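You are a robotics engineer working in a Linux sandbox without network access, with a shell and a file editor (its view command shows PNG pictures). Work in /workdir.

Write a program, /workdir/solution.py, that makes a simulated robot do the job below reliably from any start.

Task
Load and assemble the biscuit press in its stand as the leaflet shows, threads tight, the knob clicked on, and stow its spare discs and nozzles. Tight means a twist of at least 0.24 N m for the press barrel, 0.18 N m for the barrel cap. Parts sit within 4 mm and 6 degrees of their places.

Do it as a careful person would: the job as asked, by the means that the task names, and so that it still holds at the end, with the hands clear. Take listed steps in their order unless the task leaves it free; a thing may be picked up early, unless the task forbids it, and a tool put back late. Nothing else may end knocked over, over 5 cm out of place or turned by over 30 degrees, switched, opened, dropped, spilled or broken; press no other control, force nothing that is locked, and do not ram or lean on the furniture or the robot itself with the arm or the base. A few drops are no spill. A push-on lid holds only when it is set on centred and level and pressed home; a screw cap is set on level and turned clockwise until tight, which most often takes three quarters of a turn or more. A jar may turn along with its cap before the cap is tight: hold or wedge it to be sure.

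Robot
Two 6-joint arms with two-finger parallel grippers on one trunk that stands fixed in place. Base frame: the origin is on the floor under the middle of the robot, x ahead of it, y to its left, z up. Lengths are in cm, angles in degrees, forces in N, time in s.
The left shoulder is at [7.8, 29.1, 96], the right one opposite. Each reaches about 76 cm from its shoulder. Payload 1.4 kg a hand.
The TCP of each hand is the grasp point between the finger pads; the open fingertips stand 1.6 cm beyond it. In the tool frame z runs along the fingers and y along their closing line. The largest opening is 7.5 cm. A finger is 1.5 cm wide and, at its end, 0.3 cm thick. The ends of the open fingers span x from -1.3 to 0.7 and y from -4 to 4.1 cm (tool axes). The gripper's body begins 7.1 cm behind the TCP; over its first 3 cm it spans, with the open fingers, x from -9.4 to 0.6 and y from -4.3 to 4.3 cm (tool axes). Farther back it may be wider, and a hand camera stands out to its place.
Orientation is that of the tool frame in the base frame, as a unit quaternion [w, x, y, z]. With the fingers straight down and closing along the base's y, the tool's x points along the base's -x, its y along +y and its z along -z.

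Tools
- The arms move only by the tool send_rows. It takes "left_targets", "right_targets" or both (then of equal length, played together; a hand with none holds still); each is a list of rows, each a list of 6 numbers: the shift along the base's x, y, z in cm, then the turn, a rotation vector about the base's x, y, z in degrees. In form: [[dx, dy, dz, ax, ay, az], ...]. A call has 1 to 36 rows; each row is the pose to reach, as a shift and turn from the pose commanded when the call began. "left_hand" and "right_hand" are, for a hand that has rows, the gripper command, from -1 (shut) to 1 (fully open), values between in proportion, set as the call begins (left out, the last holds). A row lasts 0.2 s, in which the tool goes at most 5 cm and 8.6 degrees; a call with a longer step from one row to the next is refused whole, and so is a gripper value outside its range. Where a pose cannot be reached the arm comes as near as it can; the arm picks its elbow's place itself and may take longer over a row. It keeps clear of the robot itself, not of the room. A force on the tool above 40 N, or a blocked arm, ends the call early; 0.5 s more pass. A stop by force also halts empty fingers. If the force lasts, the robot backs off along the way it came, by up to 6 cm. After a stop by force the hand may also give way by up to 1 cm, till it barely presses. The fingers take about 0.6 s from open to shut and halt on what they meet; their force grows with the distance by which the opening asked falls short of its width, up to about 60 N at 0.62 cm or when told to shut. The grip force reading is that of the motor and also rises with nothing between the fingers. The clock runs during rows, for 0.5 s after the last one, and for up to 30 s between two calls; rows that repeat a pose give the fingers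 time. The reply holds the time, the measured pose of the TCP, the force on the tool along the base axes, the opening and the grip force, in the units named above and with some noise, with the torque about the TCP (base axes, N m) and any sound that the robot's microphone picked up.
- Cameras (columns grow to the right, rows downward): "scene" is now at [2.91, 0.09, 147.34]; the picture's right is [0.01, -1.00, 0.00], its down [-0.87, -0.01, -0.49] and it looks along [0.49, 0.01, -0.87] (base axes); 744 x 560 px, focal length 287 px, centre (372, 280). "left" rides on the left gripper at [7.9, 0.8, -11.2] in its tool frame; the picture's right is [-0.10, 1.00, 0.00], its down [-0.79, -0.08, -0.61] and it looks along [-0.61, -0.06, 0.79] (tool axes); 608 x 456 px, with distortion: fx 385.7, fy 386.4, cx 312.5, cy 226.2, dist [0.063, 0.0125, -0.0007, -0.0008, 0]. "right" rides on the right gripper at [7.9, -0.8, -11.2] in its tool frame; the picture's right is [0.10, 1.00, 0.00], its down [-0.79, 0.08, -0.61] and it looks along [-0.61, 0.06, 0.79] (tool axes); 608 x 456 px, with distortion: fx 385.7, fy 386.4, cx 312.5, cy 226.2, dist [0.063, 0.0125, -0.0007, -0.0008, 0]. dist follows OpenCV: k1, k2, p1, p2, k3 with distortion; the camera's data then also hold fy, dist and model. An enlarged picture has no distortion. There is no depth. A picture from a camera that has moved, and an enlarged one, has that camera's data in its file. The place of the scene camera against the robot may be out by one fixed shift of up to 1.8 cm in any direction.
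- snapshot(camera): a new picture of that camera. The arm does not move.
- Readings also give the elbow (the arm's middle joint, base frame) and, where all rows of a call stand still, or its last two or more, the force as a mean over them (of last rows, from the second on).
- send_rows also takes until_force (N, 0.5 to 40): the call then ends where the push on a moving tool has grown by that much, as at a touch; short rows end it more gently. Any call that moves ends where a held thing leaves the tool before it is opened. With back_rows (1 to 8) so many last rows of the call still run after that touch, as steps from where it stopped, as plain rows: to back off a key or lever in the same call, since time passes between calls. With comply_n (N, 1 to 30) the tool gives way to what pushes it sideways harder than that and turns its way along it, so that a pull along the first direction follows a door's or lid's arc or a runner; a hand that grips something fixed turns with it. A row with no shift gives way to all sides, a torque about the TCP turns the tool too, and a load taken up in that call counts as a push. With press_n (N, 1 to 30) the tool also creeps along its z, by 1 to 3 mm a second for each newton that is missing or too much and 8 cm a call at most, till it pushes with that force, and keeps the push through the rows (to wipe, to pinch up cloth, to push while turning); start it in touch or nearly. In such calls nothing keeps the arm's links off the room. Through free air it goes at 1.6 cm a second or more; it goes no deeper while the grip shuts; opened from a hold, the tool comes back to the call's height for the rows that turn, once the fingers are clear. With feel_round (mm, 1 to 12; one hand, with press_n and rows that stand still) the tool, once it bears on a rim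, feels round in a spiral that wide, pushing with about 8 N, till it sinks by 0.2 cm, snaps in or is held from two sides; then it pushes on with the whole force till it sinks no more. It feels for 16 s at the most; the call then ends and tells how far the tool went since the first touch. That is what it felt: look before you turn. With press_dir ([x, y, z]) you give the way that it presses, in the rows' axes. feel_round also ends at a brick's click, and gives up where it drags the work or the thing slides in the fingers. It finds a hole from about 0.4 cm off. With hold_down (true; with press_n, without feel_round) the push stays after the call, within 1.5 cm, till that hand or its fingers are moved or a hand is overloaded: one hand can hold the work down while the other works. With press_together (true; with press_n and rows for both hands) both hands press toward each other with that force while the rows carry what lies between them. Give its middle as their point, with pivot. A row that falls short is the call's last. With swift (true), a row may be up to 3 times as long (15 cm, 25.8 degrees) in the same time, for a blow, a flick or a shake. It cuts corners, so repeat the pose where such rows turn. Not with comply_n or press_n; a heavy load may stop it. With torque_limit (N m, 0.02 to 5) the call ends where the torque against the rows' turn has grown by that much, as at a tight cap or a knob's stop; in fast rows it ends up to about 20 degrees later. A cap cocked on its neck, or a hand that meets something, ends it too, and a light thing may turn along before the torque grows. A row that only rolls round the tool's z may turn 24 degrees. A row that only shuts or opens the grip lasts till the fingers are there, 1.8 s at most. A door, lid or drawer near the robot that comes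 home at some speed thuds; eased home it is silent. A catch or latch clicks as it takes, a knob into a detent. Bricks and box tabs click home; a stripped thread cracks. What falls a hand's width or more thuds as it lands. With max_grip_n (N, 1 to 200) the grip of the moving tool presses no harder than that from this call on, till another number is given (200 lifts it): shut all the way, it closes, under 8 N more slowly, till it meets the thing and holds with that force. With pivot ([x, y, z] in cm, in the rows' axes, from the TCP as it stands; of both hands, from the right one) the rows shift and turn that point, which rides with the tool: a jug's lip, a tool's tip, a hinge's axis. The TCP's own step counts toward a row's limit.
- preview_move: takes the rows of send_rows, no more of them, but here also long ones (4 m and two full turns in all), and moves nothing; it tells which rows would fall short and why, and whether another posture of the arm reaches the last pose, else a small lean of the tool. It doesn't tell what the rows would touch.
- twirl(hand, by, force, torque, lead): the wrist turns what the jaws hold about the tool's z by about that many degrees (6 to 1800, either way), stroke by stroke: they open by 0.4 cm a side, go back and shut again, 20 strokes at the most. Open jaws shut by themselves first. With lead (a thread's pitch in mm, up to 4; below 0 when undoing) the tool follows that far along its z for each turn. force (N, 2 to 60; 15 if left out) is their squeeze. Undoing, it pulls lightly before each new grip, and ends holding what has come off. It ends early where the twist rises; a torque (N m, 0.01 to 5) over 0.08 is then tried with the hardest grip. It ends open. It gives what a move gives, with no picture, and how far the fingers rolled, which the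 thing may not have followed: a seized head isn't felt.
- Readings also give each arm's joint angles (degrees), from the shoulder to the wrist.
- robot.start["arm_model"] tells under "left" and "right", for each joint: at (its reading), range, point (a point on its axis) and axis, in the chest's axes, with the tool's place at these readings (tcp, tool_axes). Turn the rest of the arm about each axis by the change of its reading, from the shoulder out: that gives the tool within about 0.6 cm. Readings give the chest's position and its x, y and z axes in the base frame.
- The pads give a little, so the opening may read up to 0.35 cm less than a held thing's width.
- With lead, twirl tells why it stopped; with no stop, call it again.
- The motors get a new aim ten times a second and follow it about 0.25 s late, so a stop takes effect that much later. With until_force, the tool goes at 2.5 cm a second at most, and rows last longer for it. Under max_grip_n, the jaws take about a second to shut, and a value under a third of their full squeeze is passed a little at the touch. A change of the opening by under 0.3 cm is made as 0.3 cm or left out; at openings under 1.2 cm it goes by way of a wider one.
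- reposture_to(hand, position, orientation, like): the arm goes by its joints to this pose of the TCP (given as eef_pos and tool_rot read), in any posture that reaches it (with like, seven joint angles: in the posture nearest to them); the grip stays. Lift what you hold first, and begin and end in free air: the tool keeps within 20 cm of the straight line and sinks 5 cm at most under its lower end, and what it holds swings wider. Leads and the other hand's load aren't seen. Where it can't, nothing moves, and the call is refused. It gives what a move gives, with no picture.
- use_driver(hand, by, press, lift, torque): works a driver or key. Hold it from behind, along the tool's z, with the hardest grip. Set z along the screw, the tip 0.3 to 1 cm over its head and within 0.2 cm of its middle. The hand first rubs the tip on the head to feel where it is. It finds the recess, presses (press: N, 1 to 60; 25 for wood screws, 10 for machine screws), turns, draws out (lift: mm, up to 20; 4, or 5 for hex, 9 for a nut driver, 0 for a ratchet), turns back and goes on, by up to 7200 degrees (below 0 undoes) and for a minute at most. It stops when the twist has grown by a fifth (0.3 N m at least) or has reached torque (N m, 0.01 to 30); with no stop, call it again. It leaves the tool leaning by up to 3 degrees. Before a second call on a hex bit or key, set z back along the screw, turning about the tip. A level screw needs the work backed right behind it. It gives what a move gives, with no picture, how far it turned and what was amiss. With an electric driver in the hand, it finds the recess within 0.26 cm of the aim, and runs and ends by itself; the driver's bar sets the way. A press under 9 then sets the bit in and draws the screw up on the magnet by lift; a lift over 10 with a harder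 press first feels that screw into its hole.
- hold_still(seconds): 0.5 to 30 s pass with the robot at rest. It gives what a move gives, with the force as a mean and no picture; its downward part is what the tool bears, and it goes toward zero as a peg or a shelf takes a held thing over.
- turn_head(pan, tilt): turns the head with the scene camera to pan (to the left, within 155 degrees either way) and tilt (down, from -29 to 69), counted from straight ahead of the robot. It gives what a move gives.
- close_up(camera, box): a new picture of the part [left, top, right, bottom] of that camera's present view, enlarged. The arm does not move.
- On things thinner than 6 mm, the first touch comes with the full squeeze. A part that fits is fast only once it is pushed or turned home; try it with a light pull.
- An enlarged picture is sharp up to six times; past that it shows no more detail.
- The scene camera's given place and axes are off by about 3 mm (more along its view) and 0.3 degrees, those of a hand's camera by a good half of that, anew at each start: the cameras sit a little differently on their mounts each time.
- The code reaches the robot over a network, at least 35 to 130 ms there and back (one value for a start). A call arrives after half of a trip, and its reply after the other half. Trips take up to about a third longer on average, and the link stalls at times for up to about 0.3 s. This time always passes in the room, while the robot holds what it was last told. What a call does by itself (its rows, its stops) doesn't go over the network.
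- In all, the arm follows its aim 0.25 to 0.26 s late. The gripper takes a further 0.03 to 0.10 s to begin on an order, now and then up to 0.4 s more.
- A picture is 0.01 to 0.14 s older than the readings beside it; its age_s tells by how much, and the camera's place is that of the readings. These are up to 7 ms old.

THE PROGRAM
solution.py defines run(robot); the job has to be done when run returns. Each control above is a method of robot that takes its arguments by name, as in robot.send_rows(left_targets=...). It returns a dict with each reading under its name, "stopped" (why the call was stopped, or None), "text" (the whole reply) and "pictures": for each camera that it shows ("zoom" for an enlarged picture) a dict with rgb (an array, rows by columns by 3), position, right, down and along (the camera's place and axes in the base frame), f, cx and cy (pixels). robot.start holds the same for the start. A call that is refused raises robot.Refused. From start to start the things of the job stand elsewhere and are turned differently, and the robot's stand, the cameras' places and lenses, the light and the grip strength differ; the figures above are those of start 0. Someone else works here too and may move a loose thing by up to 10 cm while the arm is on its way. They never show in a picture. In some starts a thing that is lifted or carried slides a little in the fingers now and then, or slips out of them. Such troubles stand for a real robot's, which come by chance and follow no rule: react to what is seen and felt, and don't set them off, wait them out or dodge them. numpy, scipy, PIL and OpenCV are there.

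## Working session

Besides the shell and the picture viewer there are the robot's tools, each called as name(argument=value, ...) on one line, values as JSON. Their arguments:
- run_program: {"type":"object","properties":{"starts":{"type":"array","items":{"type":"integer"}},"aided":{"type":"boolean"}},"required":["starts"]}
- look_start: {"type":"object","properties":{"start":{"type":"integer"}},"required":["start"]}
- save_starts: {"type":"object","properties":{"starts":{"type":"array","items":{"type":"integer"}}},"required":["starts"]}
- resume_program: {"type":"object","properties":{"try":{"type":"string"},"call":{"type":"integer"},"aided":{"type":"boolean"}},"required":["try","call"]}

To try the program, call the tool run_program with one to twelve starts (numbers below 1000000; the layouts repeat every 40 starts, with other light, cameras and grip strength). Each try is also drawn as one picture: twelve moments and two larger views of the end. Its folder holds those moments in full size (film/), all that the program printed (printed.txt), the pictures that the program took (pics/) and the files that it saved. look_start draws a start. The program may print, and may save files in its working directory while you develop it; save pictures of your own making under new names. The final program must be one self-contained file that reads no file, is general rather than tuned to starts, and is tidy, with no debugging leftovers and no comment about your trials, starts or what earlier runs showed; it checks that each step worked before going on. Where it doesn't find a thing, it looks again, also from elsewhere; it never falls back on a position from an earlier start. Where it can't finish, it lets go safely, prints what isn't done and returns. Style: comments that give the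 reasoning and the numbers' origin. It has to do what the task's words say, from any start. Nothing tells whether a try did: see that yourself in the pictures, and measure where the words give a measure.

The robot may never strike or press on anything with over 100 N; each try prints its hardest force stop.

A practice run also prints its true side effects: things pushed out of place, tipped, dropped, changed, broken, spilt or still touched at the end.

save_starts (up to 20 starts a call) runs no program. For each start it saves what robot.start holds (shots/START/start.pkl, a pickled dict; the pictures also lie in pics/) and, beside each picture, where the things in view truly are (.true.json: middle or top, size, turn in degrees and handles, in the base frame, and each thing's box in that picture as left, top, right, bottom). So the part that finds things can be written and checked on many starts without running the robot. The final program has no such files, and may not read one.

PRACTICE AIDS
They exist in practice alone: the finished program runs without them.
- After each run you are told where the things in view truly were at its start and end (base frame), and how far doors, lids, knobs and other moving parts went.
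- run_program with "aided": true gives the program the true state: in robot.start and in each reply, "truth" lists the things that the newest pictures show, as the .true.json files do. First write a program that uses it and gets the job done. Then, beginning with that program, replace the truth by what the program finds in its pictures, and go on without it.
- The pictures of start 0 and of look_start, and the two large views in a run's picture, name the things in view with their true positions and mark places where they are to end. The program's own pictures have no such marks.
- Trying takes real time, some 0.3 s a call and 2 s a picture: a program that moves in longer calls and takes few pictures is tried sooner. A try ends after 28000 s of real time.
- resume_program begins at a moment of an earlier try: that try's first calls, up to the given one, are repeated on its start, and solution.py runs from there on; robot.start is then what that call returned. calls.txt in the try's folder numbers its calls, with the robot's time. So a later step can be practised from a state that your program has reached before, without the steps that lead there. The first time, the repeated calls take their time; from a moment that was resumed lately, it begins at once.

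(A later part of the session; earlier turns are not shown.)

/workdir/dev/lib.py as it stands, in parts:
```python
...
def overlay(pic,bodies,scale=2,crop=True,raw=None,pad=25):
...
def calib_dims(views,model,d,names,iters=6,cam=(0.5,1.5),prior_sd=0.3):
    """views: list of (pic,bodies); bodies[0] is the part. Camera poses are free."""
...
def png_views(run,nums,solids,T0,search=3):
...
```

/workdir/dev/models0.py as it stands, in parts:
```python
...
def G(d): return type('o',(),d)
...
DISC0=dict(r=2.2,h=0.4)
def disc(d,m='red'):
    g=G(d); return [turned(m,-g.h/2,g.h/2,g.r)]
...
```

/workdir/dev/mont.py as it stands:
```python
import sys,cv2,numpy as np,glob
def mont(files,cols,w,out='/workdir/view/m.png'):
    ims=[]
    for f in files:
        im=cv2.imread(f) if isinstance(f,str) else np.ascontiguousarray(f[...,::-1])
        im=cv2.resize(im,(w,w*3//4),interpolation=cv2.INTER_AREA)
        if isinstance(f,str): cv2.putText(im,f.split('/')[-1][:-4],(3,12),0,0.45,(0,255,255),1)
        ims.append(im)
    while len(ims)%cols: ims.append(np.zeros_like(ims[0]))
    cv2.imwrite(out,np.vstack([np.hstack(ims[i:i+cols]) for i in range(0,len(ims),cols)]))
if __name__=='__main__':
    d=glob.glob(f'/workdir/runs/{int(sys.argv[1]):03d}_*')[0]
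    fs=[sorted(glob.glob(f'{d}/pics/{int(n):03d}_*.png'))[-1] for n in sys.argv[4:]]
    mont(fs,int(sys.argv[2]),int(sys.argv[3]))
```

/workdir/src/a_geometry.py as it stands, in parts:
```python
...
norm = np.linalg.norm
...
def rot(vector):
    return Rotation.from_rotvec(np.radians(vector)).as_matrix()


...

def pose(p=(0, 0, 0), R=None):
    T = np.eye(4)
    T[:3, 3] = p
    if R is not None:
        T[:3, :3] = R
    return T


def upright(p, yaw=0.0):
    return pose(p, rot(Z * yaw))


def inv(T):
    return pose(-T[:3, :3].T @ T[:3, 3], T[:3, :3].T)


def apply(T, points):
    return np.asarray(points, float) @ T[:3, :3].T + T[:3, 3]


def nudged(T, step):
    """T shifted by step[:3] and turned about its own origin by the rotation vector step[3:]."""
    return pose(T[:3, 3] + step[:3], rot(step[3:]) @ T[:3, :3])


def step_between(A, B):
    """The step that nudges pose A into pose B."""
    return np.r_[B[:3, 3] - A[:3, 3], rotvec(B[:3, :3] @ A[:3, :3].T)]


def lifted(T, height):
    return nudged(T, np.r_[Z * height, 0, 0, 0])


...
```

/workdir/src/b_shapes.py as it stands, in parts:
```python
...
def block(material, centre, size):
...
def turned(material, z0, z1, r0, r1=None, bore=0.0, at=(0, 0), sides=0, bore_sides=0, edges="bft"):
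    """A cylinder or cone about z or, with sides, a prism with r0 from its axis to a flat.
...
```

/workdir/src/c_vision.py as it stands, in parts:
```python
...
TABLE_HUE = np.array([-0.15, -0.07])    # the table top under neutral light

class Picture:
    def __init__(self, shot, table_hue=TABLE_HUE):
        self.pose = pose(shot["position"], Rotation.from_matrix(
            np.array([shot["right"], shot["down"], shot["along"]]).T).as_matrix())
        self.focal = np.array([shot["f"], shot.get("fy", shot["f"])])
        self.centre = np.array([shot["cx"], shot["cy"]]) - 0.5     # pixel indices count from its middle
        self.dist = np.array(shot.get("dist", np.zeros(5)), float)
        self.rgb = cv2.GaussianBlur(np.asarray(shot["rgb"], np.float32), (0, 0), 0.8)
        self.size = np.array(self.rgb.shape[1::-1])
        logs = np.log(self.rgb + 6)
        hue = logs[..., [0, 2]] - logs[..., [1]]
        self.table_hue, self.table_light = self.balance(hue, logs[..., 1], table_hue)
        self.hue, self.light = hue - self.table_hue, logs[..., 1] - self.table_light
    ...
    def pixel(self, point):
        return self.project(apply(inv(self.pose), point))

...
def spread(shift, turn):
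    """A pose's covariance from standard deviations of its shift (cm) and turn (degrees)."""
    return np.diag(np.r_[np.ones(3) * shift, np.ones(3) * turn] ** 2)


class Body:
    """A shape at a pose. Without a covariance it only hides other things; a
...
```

```bash
cd /workdir; python3 - <<'E'
s=open('src/a_geometry.py').read()
s=s.replace('''def pose(p=(0, 0, 0), R=None):
    T = np.eye(4)
    T[:3, 3] = p
    if R is not None:
        T[:3, :3] = R
    return T
''','''def about(axis, degrees):
    """Rotations about the x, y or z axis (0, 1, 2) by an angle or an array of angles."""
    c, s = np.cos(np.radians(degrees)), np.sin(np.radians(degrees))
    i, j = (axis + 1) % 3, (axis + 2) % 3
    R = np.zeros((*np.shape(degrees), 3, 3))
    R[..., axis, axis], R[..., i, i], R[..., j, j], R[..., j, i], R[..., i, j] = 1, c, c, s, -s
    return R


def pose(p=(0, 0, 0), R=np.eye(3)):
    T = np.zeros((*np.broadcast_shapes(np.shape(p)[:-1], R.shape[:-2]), 4, 4))
    T[..., :3, :3], T[..., :3, 3], T[..., 3, 3] = R, p, 1
    return T
''')
s=s.replace("return pose(p, rot(Z * yaw))","return pose(p, about(2, yaw))")
s=s.replace("return np.asarray(points, float) @ T[:3, :3].T + T[:3, 3]","""points = np.asarray(points, float)
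    return points @ np.swapaxes(T[..., :3, :3], -1, -2) + (T[..., None, :3, 3] if T.ndim > 2 else T[:3, 3])""")
s=s.replace("return pose(T[:3, 3] + step[:3], rot(step[3:]) @ T[:3, :3])","return pose(T[..., :3, 3] + step[:3], rot(step[3:]) @ T[..., :3, :3])")
s=s.replace("return nudged(T, np.r_[Z * height, 0, 0, 0])","return pose(Z * height) @ T")
open('src/a_geometry.py','w').write(s)
E
cat > src/e_arm.py <<'E'

# ---------------------------------------------------------------------------
# Arms. Moves are planned in joint angles, because the joints' friction and the
# errors of their readings both belong to single joints.
# ---------------------------------------------------------------------------

# Link lengths and joint ranges as robot.start["arm_model"] gives them.
UPPER_ARM, FOREARM, WRIST, HAND = 26.4, np.array([24.5, 0, 6]), 7.4, np.array([4.4, 0, 16.63])
LOWEST = np.array([-148, -88, 2, -88, 2, -118.0])
HIGHEST = np.array([173, 118, 175, 88, 178, 118.0])
DOWN = np.diag([-1.0, 1, -1])
PARKED = np.array([-45, 0, 95, 80, 90, 0.0])    # swung outward, clear of the head camera's view of the table
# Friction makes each joint stop this many degrees short of its aim, moving up and moving down.
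DRAG = np.array([[0.35, 1.55, 0.75, 1.2, 1.05, 0.85], [0.35, 1.75, 1.45, 1.15, 1.05, 0.85]])
FULL_OPENING = 7.5


class Link:
    """The robot, with its latest readings at hand."""

    def __init__(self, robot):
        self.robot, self.reading = robot, dict(robot.start)

    def call(self, control, **arguments):
        reply = getattr(self.robot, control)(**arguments)
        self.reading.update(reply)
        return reply


class Arm:
    def __init__(self, link, name):
        self.link, self.name, self.side = link, name, 1 if name == "right" else -1
        self.base = np.array(link.reading["chest position"]) + (6, -30 * self.side, 0)
        self.aim, self.drag = self.joints, DRAG.copy()
        shot, q = link.reading["pictures"][name], self.read("tool_rot")
        self.mount = inv(pose(self.read("eef_pos"), Rotation.from_quat(np.roll(q, -1)).as_matrix())) @ camera_pose(shot)
        # What the readings miss: an offset for each joint, a shift of the whole arm against the
        # head camera, and a small remainder that holds only near the posture of the last picture.
        self.error = np.zeros(15)
        self.doubt = np.diag(np.r_[[2.5] * 6, [1.0] * 3, [0.15] * 3, [0.3] * 3] ** 2)
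        self.looked_from = self.joints

    def read(self, key):
        return np.array(self.link.reading[f"{self.name}_{key}"], float)

    @property
    def joints(self):
        return np.delete(self.read("joint angles"), 2)

    @property
    def opening(self):
        return float(self.read("opening"))

    def chain(self, q):
        """Elbow, wrist and tool pose for joint angles (or an array of them), taken at face value."""
        q0, q1, q2, q3, q4, q5 = np.moveaxis(q, -1, 0)
        turret = about(2, self.side * q0)
        elbow = self.base + turret @ (2 * X) + turret @ about(1, q1) @ (UPPER_ARM * Z)
        wrist = elbow + turret @ about(1, q1 + q2 - 90) @ FOREARM
        pitch = turret @ about(1, q1 + q2 + q3 - 180)
        R = pitch @ about(0, self.side * (90 - q4)) @ about(2, -self.side * q5) @ DOWN
        return elbow, wrist, pose(wrist - pitch @ (WRIST * Z) + R @ HAND, R)

    def tool(self, q=None, error=None):
        """Where the tool truly is at these readings."""
        q, error = self.joints if q is None else q, self.error if error is None else error
        return nudged(self.chain(q + error[:6])[2], np.r_[error[6:9], 0, 0, 0] + error[9:])

    def solve(self, T):
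        """The readings at which the tool truly is at T (NaN out of reach); undoes tool()."""
        T = nudged(T, -np.r_[self.error[6:9], 0, 0, 0] - self.error[9:])
        x, y, z = np.moveaxis(T[..., :3, 3] - T[..., :3, :3] @ HAND - self.base, -1, 0)
        azimuth = np.degrees(np.arctan2(y, x))
        M = about(2, -azimuth) @ T[..., :3, :3] @ DOWN
        pitch, roll = np.arctan2(M[..., 0, 2], M[..., 2, 2]), np.arctan2(M[..., 1, 0], M[..., 1, 1])
        out, up = np.hypot(x, y) - 2 + WRIST * np.sin(pitch), z + WRIST * np.cos(pitch)
        span, forearm = np.hypot(out, up), norm(FOREARM)
        with np.errstate(invalid="ignore"):
            q1 = np.arctan2(out, up) - np.arccos((UPPER_ARM ** 2 + span ** 2 - forearm ** 2) / (2 * UPPER_ARM * span))
            q2 = np.arccos((span ** 2 - UPPER_ARM ** 2 - forearm ** 2) / (2 * UPPER_ARM * forearm))
        q2 = q2 + np.arctan2(FOREARM[2], FOREARM[0])
        q4 = np.pi / 2 + self.side * np.arcsin(np.clip(M[..., 1, 2], -1, 1))
        q = [self.side * np.radians(azimuth), q1, q2, pitch + np.pi - q1 - q2, q4, -self.side * roll]
        return np.degrees(np.stack(q, -1)) - self.error[:6]

    # -- learning the errors from pictures --

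    def camera(self):
        """The hand camera's pose, its covariance, and how the pose depends on the errors."""
        kept = np.exp(-norm((self.joints - self.looked_from) / (40, 40, 40, 60, 60, 120)))
        fade = np.r_[np.ones(9), np.full(6, kept)]
        self.error, self.doubt = self.error * fade, self.doubt * np.outer(fade, fade)
        self.doubt[9:, 9:] += spread(0.15, 0.3) * (1 - kept ** 2) + spread(0.02, 0.04)
        self.looked_from = self.joints
        T = self.tool() @ self.mount
        H = np.array([step_between(T, self.tool(error=self.error + 0.01 * e) @ self.mount) for e in np.eye(15)]).T * 100
        return T, H @ self.doubt @ H.T, H

    def learn(self, expected, found, found_covariance):
        T, covariance, H = expected
        gain = self.doubt @ H.T @ np.linalg.inv(covariance)
        self.error = self.error + gain @ step_between(T, found)
        self.doubt = self.doubt - gain @ (covariance - found_covariance) @ gain.T

    # -- moving --

    def play(self, aims, opening=None, **options):
        """Sends joint aims as rows, with more rows between them where a step would be too long."""
        if opening is not None:
            options[f"{self.name}_hand"] = float(np.clip(2 * opening / FULL_OPENING - 1, -1, 1))
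        rows, last = [], self.aim
        for aim in aims:
            step = step_between(self.chain(last)[2], self.chain(aim)[2])
            count = int(max(norm(step[:3]) / 4.2, norm(step[3:]) / 7.5)) + 1
            rows += list(np.linspace(last, aim, count + 1)[1:])
            last = aim
        for first in range(0, len(rows), 36):
            start, batch = self.chain(self.aim)[2], np.array(rows[first:first + 36])
            targets = [step_between(start, T).tolist() for T in self.chain(batch)[2]]
            reply = self.link.call("send_rows", **{f"{self.name}_targets": targets}, **options)
            self.aim = batch[-1]
        return reply

    def lead(self, direction):
        """How far ahead of the joints the aim has to be for them to move that way."""
        return np.where(direction > 0, self.drag[0], self.drag[1]) * np.sign(direction)

    def rest(self, q):
        """The aim in the middle of the friction's dead band, where the joints stick firmly at q."""
        return q + (self.drag[0] - self.drag[1]) / 2

    def follow(self, path, **options):
        """Takes the joints through a path, each led by its drag in the direction that it moves."""
        aims, at, lead = [], self.joints, self.rest(np.zeros(6))
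        for q in path:
            moving = np.abs(q - at) > 0.1
            lead = np.where(moving, self.lead(q - at), lead)
            if not aims:
                aims.append(at + lead)
            at = np.where(moving, q, at)
            aims.append(at + lead)
        return self.play(aims + [aims[-1]] * 2 + [self.rest(at)], **options)
E
python3 - <<'E'
s=open('/workdir/src/c_vision.py').read()
s=s.replace('''class Picture:
    def __init__(self, shot, table_hue=TABLE_HUE):
        self.pose = pose(shot["position"], Rotation.from_matrix(
            np.array([shot["right"], shot["down"], shot["along"]]).T).as_matrix())
''','''def camera_pose(shot):
    axes = np.array([shot["right"], shot["down"], shot["along"]]).T
    return pose(shot["position"], Rotation.from_matrix(axes).as_matrix())


class Picture:
    def __init__(self, shot, table_hue=TABLE_HUE):
        self.pose = camera_pose(shot)
''')
open('/workdir/src/c_vision.py','w').write(s)
E
cat > dev/mk.sh <<'E'
#!/bin/bash
# usage: mk.sh [dev file]  -> solution.py
cd /workdir; cat src/[a-z]_*.py > solution.py
for f in "$@"; do cat $f >> solution.py; done
python3 -c "compile(open('/workdir/solution.py').read(),'s','exec')"
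E
chmod +x dev/mk.sh
cat > dev/exp4.py <<'E'

import pickle
def run(robot):
    link=Link(robot); arms=[Arm(link,n) for n in ('left','right')]
    for a in arms: a.follow(np.linspace(a.joints,PARKED,4)[1:])
    link.call('turn_head',pan=0,tilt=58)
    r=link.call('snapshot',camera='scene'); out=[r]; pic=Picture(r['pictures']['scene'])
    for x in (30,60):
        for y in (-22,28):
            P=pic.pixel(np.array([[x+i*19,y+j*30,73] for i in (-1,1) for j in (-1,1)]))
            c=(P.min(0)+P.max(0))/2; w=max(np.ptp(P[:,0]),np.ptp(P[:,1])*4/3)/2
            out.append(link.call('close_up',camera='scene',box=[float(v) for v in (c[0]-w,c[1]-w*.75,c[0]+w,c[1]+w*.75)]))
    print([a.joints-PARKED for a in arms],[o['pictures'].get('zoom',{}).get('f') for o in out])
    pickle.dump(out,open('survey.pkl','wb'))
E
dev/mk.sh dev/exp4.py
```

```text
(no output)
```

run_program(starts=[0,1,2,3], aided=true)

```text
start 0: the program ran to its end; ended at 8 s after 8 calls; force stops 0; side effects: none; picture: runs/008_start0/film.png
truly, at the start (base frame, cm): press stand middle [49.5, 3.1, 74.9], turned -89.0 degrees; six-sided end ring middle [63.5, 34.5, 73.8], turned 115.0 degrees; pattern disc middle [42.5, -19.5, 75.4], turned -94.0 degrees; pattern disc middle [44.1, -26.9, 76.4], turned -94.0 degrees; pattern disc middle [39.7, -26.7, 76.4], turned -94.0 degrees; chilled dough roll middle [37.5, 1.5, 75.9], turned 76.0 degrees; plunger middle [35.2, 13.1, 77.6], turned -116.0 degrees; piping nozzle middle [48.6, -11.4, 74.9], turned 84.0 degrees; piping nozzle middle [49.8, -29.3, 74.9], turned -101.0 degrees; press barrel middle [53.4, 31.5, 75.3], turned -79.0 degrees; barrel cap middle [38.2, 26.7, 73.7], turned -15.0 degrees; plunger knob middle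 [46.7, 20.9, 74.4], turned 9.0 degrees; saucer middle [37.5, 1.5, 73.6], turned 76.0 degrees; drying block middle [42.2, -23.3, 74.4], turned -94.0 degrees; pineapple biscuit middle [37.4, 48.6, 74.5], turned -70.0 degrees; pineapple biscuit middle [43.2, 48.6, 74.5], turned 170.0 degrees
truly, at the end (base frame, cm): press stand middle [49.5, 3.1, 74.9], turned -89.0 degrees; six-sided end ring middle [63.5, 34.5, 73.8], turned 115.0 degrees; pattern disc middle [42.5, -19.5, 75.4], turned -94.0 degrees; pattern disc middle [44.1, -26.9, 76.4], turned -94.0 degrees; pattern disc middle [39.7, -26.7, 76.4], turned -94.0 degrees; chilled dough roll middle [37.5, 1.5, 75.9], turned 76.0 degrees; plunger middle [35.2, 13.1, 77.6], turned -116.0 degrees; piping nozzle middle [48.6, -11.4, 74.9], turned 84.0 degrees; piping nozzle middle [49.8, -29.3, 74.9], turned -101.0 degrees; press barrel middle [53.4, 31.5, 75.3], turned -79.0 degrees; barrel cap middle [38.2, 26.7, 73.7], turned -15.0 degrees; plunger knob middle [46.7, 20.9, 74.4], turned 9.0 degrees; pineapple biscuit middle [37.4, 48.6, 74.5], turned -70.0 degrees; pineapple biscuit middle [37.4, 54.5, 74.5], turned -110.0 degrees; pineapple biscuit middle [37.4, 60.4, 74.5], turned -150.0 degrees; pineapple biscuit middle [43.2, 48.6, 74.5], turned 170.0 degrees
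[array([-0.3, -0.9,  0. , -0.2,  0.4, -0.2]), array([-0.1, -0.2, -0.3, -0.1, -0.1,  0.2])] [None, 836.2, 837.2, 1032.8, 1033.8]

start 1: the program ran to its end; ended at 8 s after 8 calls; force stops 0; side effects: none; picture: runs/008_start1/film.png
truly, at the start (base frame, cm): press stand middle [49.5, -2.2, 74.9], turned -102.0 degrees; six-sided end ring middle [32.3, 18.6, 73.8], turned -115.0 degrees; pattern disc middle [39.7, -21.3, 75.4], turned -76.0 degrees; pattern disc middle [43.5, -27.8, 76.4], turned -76.0 degrees; pattern disc middle [39.2, -28.9, 76.4], turned -76.0 degrees; chilled dough roll middle [32.7, 5.4, 75.9], turned 81.0 degrees; plunger middle [48.5, 17.3, 77.6], turned 163.0 degrees; piping nozzle middle [33.2, -9.8, 74.9], turned 10.0 degrees; piping nozzle middle [39.3, -8.5, 74.9], turned 8.0 degrees; press barrel middle [55.5, 27.6, 75.3], turned 158.0 degrees; barrel cap middle [41.2, 34.7, 73.7], turned 164.0 degrees; plunger knob middle [33.1, 28.0, 74.4], turned 79.0 degrees; saucer middle [32.7, 5.4, 73.6], turned 81.0 degrees; drying block middle [40.6, -25.0, 74.4], turned -76.0 degrees; leaflet middle [67.9, -1.0, 86.3], turned -90.0 degrees; pineapple biscuit middle [32.3, 48.6, 74.5], turned -70.0 degrees
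truly, at the end (base frame, cm): press stand middle [49.5, -2.2, 74.9], turned -102.0 degrees; six-sided end ring middle [32.3, 18.6, 73.8], turned -115.0 degrees; pattern disc middle [39.7, -21.3, 75.4], turned -76.0 degrees; pattern disc middle [43.5, -27.8, 76.4], turned -76.0 degrees; pattern disc middle [39.2, -28.9, 76.4], turned -76.0 degrees; chilled dough roll middle [32.7, 5.4, 75.9], turned 81.0 degrees; plunger middle [48.5, 17.3, 77.6], turned 163.0 degrees; piping nozzle middle [33.2, -9.8, 74.9], turned 10.0 degrees; piping nozzle middle [39.3, -8.5, 74.9], turned 8.0 degrees; press barrel middle [55.5, 27.6, 75.3], turned 158.0 degrees; barrel cap middle [41.2, 34.7, 73.7], turned 164.0 degrees; plunger knob middle [33.1, 28.0, 74.4], turned 79.0 degrees; pineapple biscuit middle [32.3, 48.6, 74.5], turned -70.0 degrees; pineapple biscuit middle [32.3, 54.5, 74.5], turned -110.0 degrees; pineapple biscuit middle [38.2, 48.6, 74.5], turned 170.0 degrees; pineapple biscuit middle [32.3, 60.4, 74.5], turned -150.0 degrees
[array([ 0.2, -0.9,  0.2, -0.4,  0.2,  0.3]), array([-0.2, -0.3, -0.4, -0.2,  0.6,  0. ])] [None, 836.2, 835.3, 1033.9, 1032.5]

start 2: the program ran to its end; ended at 7 s after 8 calls; force stops 0; side effects: none; picture: runs/008_start2/film.png
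truly, at the start (base frame, cm): press stand middle [49.9, 4.4, 74.9], turned -93.0 degrees; six-sided end ring middle [46.7, 29.2, 73.8], turned -161.0 degrees; pattern disc middle [58.0, -17.7, 75.4], turned -89.0 degrees; pattern disc middle [60.2, -25.0, 76.4], turned -89.0 degrees; pattern disc middle [55.8, -25.0, 76.4], turned -89.0 degrees; chilled dough roll middle [37.7, 7.3, 75.9], turned 76.0 degrees; plunger middle [55.2, 23.3, 77.6], turned -130.0 degrees; piping nozzle middle [59.9, 9.6, 74.9], turned 48.0 degrees; piping nozzle middle [41.7, -9.9, 74.9], turned 65.0 degrees; press barrel middle [37.3, 27.4, 75.3], turned -128.0 degrees; barrel cap middle [66.8, 38.4, 73.7], turned 7.0 degrees; plunger knob middle [35.1, -5.1, 74.4], turned -19.0 degrees; saucer middle [37.7, 7.3, 73.6], turned 76.0 degrees; pineapple biscuit middle [37.4, 53.6, 74.5], turned -70.0 degrees; pineapple biscuit middle [43.2, 53.6, 74.5], turned 170.0 degrees; pineapple biscuit middle [37.4, 59.5, 74.5], turned -110.0 degrees
truly, at the end (base frame, cm): press stand middle [49.9, 4.4, 74.9], turned -93.0 degrees; six-sided end ring middle [46.7, 29.2, 73.8], turned -161.0 degrees; pattern disc middle [58.0, -17.7, 75.4], turned -89.0 degrees; pattern disc middle [60.2, -25.0, 76.4], turned -89.0 degrees; pattern disc middle [55.8, -25.0, 76.4], turned -89.0 degrees; chilled dough roll middle [37.7, 7.3, 75.9], turned 76.0 degrees; plunger middle [55.2, 23.3, 77.6], turned -130.0 degrees; piping nozzle middle [59.9, 9.6, 74.9], turned 48.0 degrees; piping nozzle middle [41.7, -9.9, 74.9], turned 65.0 degrees; press barrel middle [37.3, 27.4, 75.3], turned -128.0 degrees; barrel cap middle [66.8, 38.4, 73.7], turned 7.0 degrees; plunger knob middle [35.1, -5.1, 74.4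], turned -19.0 degrees; pineapple biscuit middle [37.4, 53.6, 74.5], turned -70.0 degrees; pineapple biscuit middle [37.4, 59.5, 74.5], turned -110.0 degrees; pineapple biscuit middle [43.2, 53.6, 74.5], turned 170.0 degrees; biscuit sheet middle [40.3, 59.5, 73.4], turned -90.0 degrees
[array([-0.1, -0.8,  0.2, -0.4,  0.2,  0.1]), array([ 0.1, -0.6, -0.1,  0.1,  0.2, -0.3])] [None, 835.8, 836.1, 1032.9, 1032.9]

start 3: the program ran to its end; ended at 9 s after 8 calls; force stops 0; side effects: none; picture: runs/008_start3/film.png
truly, at the start (base frame, cm): press stand middle [35.5, -1.5, 74.9], turned 83.0 degrees; six-sided end ring middle [27.5, 24.7, 73.8], turned -46.0 degrees; pattern disc middle [36.5, -21.9, 75.4], turned -86.0 degrees; pattern disc middle [39.1, -29.0, 76.4], turned -86.0 degrees; pattern disc middle [34.7, -29.3, 76.4], turned -86.0 degrees; chilled dough roll middle [22.6, -1.0, 75.9], turned 96.0 degrees; plunger middle [20.2, 13.8, 77.6], turned -3.0 degrees; piping nozzle middle [28.1, -32.6, 74.9], turned -27.0 degrees; piping nozzle middle [37.6, -36.4, 74.9], turned 91.0 degrees; press barrel middle [54.8, 24.3, 75.3], turned -87.0 degrees; barrel cap middle [43.1, 21.8, 73.7], turned 58.0 degrees; plunger knob middle [22.0, -22.5, 74.4], turned -5.0 degrees; drying block middle [36.7, -25.7, 74.4], turned -86.0 degrees; saucer middle [22.6, -1.0, 73.6], turned 96.0 degrees; leaflet middle [55.7, -6.0, 86.3], turned -88.0 degrees; pineapple biscuit middle [28.2, 43.6, 74.5], turned 170.0 degrees
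truly, at the end (base frame, cm): press stand middle [35.5, -1.5, 74.9], turned 83.0 degrees; six-sided end ring middle [27.5, 24.7, 73.8], turned -46.0 degrees; pattern disc middle [36.5, -21.9, 75.4], turned -86.0 degrees; pattern disc middle [39.1, -29.0, 76.4], turned -86.0 degrees; pattern disc middle [34.7, -29.3, 76.4], turned -86.0 degrees; chilled dough roll middle [22.6, -1.0, 75.9], turned 96.0 degrees; plunger middle [20.2, 13.8, 77.6], turned -3.0 degrees; piping nozzle middle [28.1, -32.6, 74.9], turned -27.0 degrees; piping nozzle middle [37.6, -36.4, 74.9], turned 91.0 degrees; press barrel middle [54.8, 24.3, 75.3], turned -87.0 degrees; barrel cap middle [43.1, 21.8, 73.7], turned 58.0 degrees; plunger knob middle [22.0, -22.5, 74.4], turned -5.0 degrees; pineapple biscuit middle [22.4, 49.5, 74.5], turned -110.0 degrees; pineapple biscuit middle [22.4, 43.6, 74.5], turned -70.0 degrees; pineapple biscuit middle [28.2, 49.5, 74.5], turned 130.0 degrees; pineapple biscuit middle [28.2, 43.6, 74.5], turned 170.0 degrees
[array([ 0.2, -1.1,  1.3, -1.1,  0.9,  0.3]), array([ 0. , -0.7, -0.6,  0.3,  0.3,  0.6])] [None, 836.9, 835.6, 1033.8, 1032.6]
```

```bash
ls /workdir/runs
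```

```text
003_start1
004_start0
005_start9
006_start9
007_start9
008_start0
008_start1
008_start2
008_start3
```

```bash
cd /workdir; cat > dev/exp5.py <<'E'

import pickle
np.set_printoptions(precision=2,suppress=True,linewidth=200)
def run(robot):
    link=Link(robot); arms=[Arm(link,n) for n in ('left','right')]; rng=np.random.default_rng(0); log=[]
    arms[1].follow(np.linspace(arms[1].joints,PARKED,4)[1:])
    a=arms[0]
    def fol(path,tag):
        q0=a.joints; a.follow(path); log.append((tag,q0,path[-1],a.joints,a.read('eef_pos')))
    for trial in range(14):
        while True:
            T=pose([rng.uniform(32,46),rng.uniform(0,30),rng.uniform(89,92)],about(2,rng.uniform(-80,20))@about(1,-rng.uniform(0,25))@DOWN)
            q=a.solve(lifted(T,4))
            if np.isfinite(q).all() and q[3]<85 and abs(q[5])<110: break
        fol(np.linspace(a.joints,q,4)[1:],'big')
        fol([a.solve(lifted(T,h)) for h in (3,2,1,0)],'down')
        errs=[step_between(T,a.tool())[:3]*10]
        for it in range(5):
            if trial%2: fol([a.solve(T)],'all')
            else:
                q=a.joints; J=np.array([(a.tool(q+0.1*np.eye(6)[j])-a.tool(q))[:2,3]*10 for j in (3,4)]).T
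                q1=q.copy(); q1[3:5]+=np.linalg.solve(J,(T-a.tool())[:2,3]); fol([q1],'wrist')
            errs.append(step_between(T,a.tool())[:3]*10)
        fol([a.solve(lifted(a.tool(),-h)) for h in (0.4,0.8)],'short'); e=step_between(lifted(T,-.8),a.tool())[:3]*10
        print('all  ' if trial%2 else 'wrist',np.array([norm(e[:2]) for e in errs]),'z',np.array([e[2] for e in errs]).round(1),'then',(e-errs[-1]).round(1))
    pickle.dump(log,open('log.pkl','wb'))
E
dev/mk.sh dev/exp5.py
```

```text
(no output)
```

run_program(starts=[9])

```text
start 9: the program ran to its end; ended at 205 s after 113 calls; force stops 0; side effects: none; picture: runs/009_start9/film.png
truly, at the start (base frame, cm): press stand middle [44.6, -1.9, 74.9], turned -80.0 degrees; six-sided end ring middle [29.5, 21.8, 73.8], turned 70.0 degrees; pattern disc middle [42.0, -18.1, 75.4], turned -87.0 degrees; pattern disc middle [44.4, -25.3, 76.4], turned -87.0 degrees; pattern disc middle [40.1, -25.5, 76.4], turned -87.0 degrees; chilled dough roll middle [29.1, 10.0, 75.9], turned 93.0 degrees; plunger middle [47.8, 24.3, 77.6], turned 13.0 degrees; piping nozzle middle [30.6, -7.6, 74.9], turned -70.0 degrees; piping nozzle middle [25.8, -15.2, 74.9], turned 140.0 degrees; press barrel middle [40.6, 19.6, 75.3], turned 91.0 degrees; barrel cap middle [31.3, 34.1, 73.7], turned 106.0 degrees; plunger knob middle [33.6, 0.5, 74.4], turned -49.0 degrees; saucer middle [29.1, 10.0, 73.6], turned 93.0 degrees; drying block middle [42.2, -21.9, 74.4], turned -87.0 degrees; pineapple biscuit middle [33.2, 48.6, 74.5], turned 170.0 degrees; pineapple biscuit middle [27.3, 48.6, 74.5], turned -70.0 degrees
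truly, at the end (base frame, cm): press stand middle [44.6, -1.9, 74.9], turned -80.0 degrees; six-sided end ring middle [29.5, 21.8, 73.8], turned 70.0 degrees; pattern disc middle [42.0, -18.1, 75.4], turned -87.0 degrees; pattern disc middle [44.4, -25.3, 76.4], turned -87.0 degrees; pattern disc middle [40.1, -25.5, 76.4], turned -87.0 degrees; chilled dough roll middle [29.1, 10.0, 75.9], turned 93.0 degrees; plunger middle [47.8, 24.3, 77.6], turned 13.0 degrees; piping nozzle middle [30.6, -7.6, 74.9], turned -70.0 degrees; piping nozzle middle [25.8, -15.2, 74.9], turned 140.0 degrees; press barrel middle [40.6, 19.6, 75.3], turned 91.0 degrees; barrel cap middle [31.3, 34.1, 73.7], turned 106.0 degrees; plunger knob middle [33.6, 0.5, 74.4], turned -49.0 degrees; pineapple biscuit middle [33.2, 48.6, 74.5], turned 170.0 degrees; saucer middle [29.1, 10.0, 73.6], turned 93.0 degrees; pineapple biscuit middle [27.3, 48.6, 74.5], turned -70.0 degrees; tub lid middle [46.0, 54.5, 74.7], turned -90.0 degrees
wrist [1.29 0.53 0.95 0.53 0.67 0.97] z [0.1 0.3 0.3 0.4 0.4 0.3] then [-0.1  0.9  0.6]
all   [2.01 2.1  1.89 1.53 0.56 1.26] z [ 0.8 -1.2 -0.2 -0.2  0.9  0.9] then [ 0.3 -0.1  0.9]
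wrist [2.07 1.65 1.77 1.77 2.59 1.22] z [-6.4 -7.2 -7.2 -6.7 -6.4 -6.8] then [-1.1 -0.6  0.9]
all   [1.37 1.42 0.59 0.97 0.59 0.59] z [-1.8  0.5  0.5  0.5  0.5  0.5] then [-1.4 -1.3 -1.2]
wrist [1.09 0.97 1.31 0.99 0.34 0.34] z [1.4 1.4 1.4 1.4 1.5 1.5] then [-0.3  0.3  1.1]
all   [2.95 2.8  2.36 2.36 2.75 2.33] z [ 0.2 -0.6 -0.6 -0.6 -0.6 -0.6] then [ 0.8 -0.5 -0.2]
wrist [2.39 1.19 1.02 0.51 0.34 0.86] z [-0.1 -0.2 -0.2 -0.2 -0.2 -0.2] then [-0.8  0.1  0.9]
all   [2.37 1.1  0.84 0.63 0.69 0.53] z [-0.2 -0.7  1.1  0.6  1.1  0.7] then [0.5 0.4 0.2]
wrist [1.12 0.36 0.36 0.36 0.36 0.36] z [-0.2 -0.2 -0.2 -0.2 -0.2 -0.2] then [-1.  -0.2  0.6]
all   [2.09 1.28 1.61 0.62 1.07 0.32] z [ 0.9 -0.1  0.1  0.9  0.2  0.2] then [-1.  -1.3  0.6]
wrist [1.5  2.02 1.62 1.22 1.22 0.68] z [-3.1 -3.6 -3.6 -3.6 -3.6 -3.2] then [-0.6  0.4  1. ]
all   [1.83 0.51 0.99 0.64 0.92 0.31] z [-0.4 -0.1 -0.   0.3 -0.   0.3] then [-1.2  0.4  0.4]
wrist [1.06 1.63 0.89 1.06 1.2  1.05] z [1.7 1.3 1.4 1.3 1.7 1.8] then [-0.7 -0.   0.8]
all   [0.68 0.26 0.42 0.11 0.18 0.42] z [-1.4 -1.4 -0.4 -0.4 -0.8 -0.4] then [-0.2  0.6 -0. ]
```

```bash
cd /workdir; cat > dev/an11.py <<'E'
exec(open('dev/lib.py').read())
ims=[]
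for s in (0,2,3):
    S=pickle.load(open(f'runs/008_start{s}/survey.pkl','rb'))
    ims.append(S[0]['pictures']['scene']['rgb'][70:430,100:580]); ims.append(S[4]['pictures']['zoom']['rgb'])
mont(ims,2,640)
E
python3 dev/an11.py
```

```text
(no output)
```

View /workdir/view/m.png

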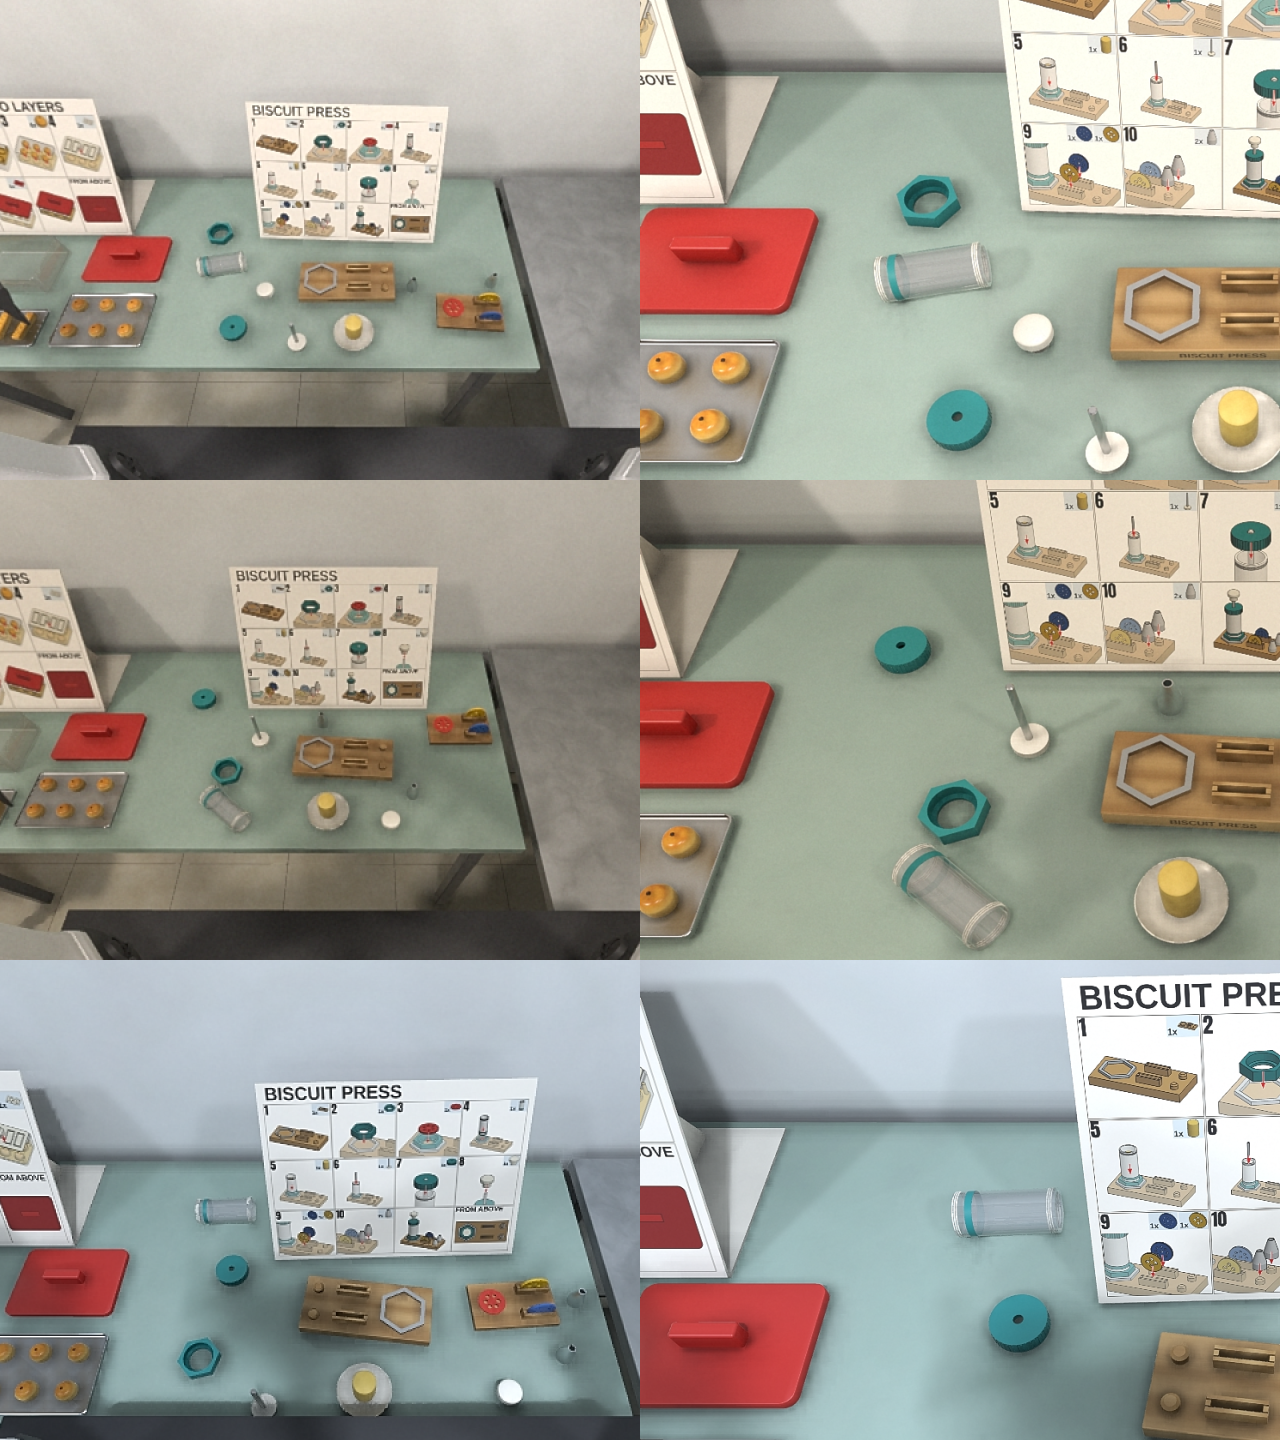

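```bash
cd /workdir; cat > dev/an12.py <<'E'
exec(open('dev/lib.py').read())
BL0=dict(L=14,W=8,H=1.2,kx=3.5,ky=2.2,kl=5.4,kw=1.5,kh=1.6,px=-3.8,pr=1.3)
def blk(d):
    g=G(d); S=[block("wood",(0,0,g.H/2),(g.L,g.W,g.H)),turned("wood",g.H,2.2,g.pr,at=(g.px,0))]
    for s in (-1,1):
        for k in (-1,1):
            S.append(block("wood",(g.kx,s*g.ky+k*(g.kw/2-.2),g.H+g.kh/2),(g.kl,.4,g.kh)))
            S.append(block("wood",(g.kx+k*(g.kl/2-.235),s*g.ky,g.H+g.kh/2),(.47,g.kw-.8,g.kh)))
    S.append(turned("red",2.2,2.6,2.2,at=(g.px,0)))
    return S
T0=upright([42.2,-21.9,73],-87)
V=png_views(6,[94,95,97,98,101,102],blk(BL0),T0)
for pic,B in V:
    for s,m in ((1,'yellow'),(-1,'blue')): B.append(Body(disc(DISC0,m),T0@pose([3.5,2.2*s,3.4],about(0,90))))
d=calib_dims(V,blk,BL0,['L','W','H','kx','ky','kl','kw','kh','px'])
mont([overlay(*V[i],scale=1) for i in (1,3,5,0)],2,600)
E
python3 dev/an12.py
```

```text
score 0.68 rms 0.49 L=14.218(0.018) W=8.122(0.010) H=1.091(0.005) kx=3.585(0.006) ky=2.236(0.003) kl=5.464(0.009) kw=1.531(0.005) kh=1.655(0.006) px=-3.849(0.007)
```

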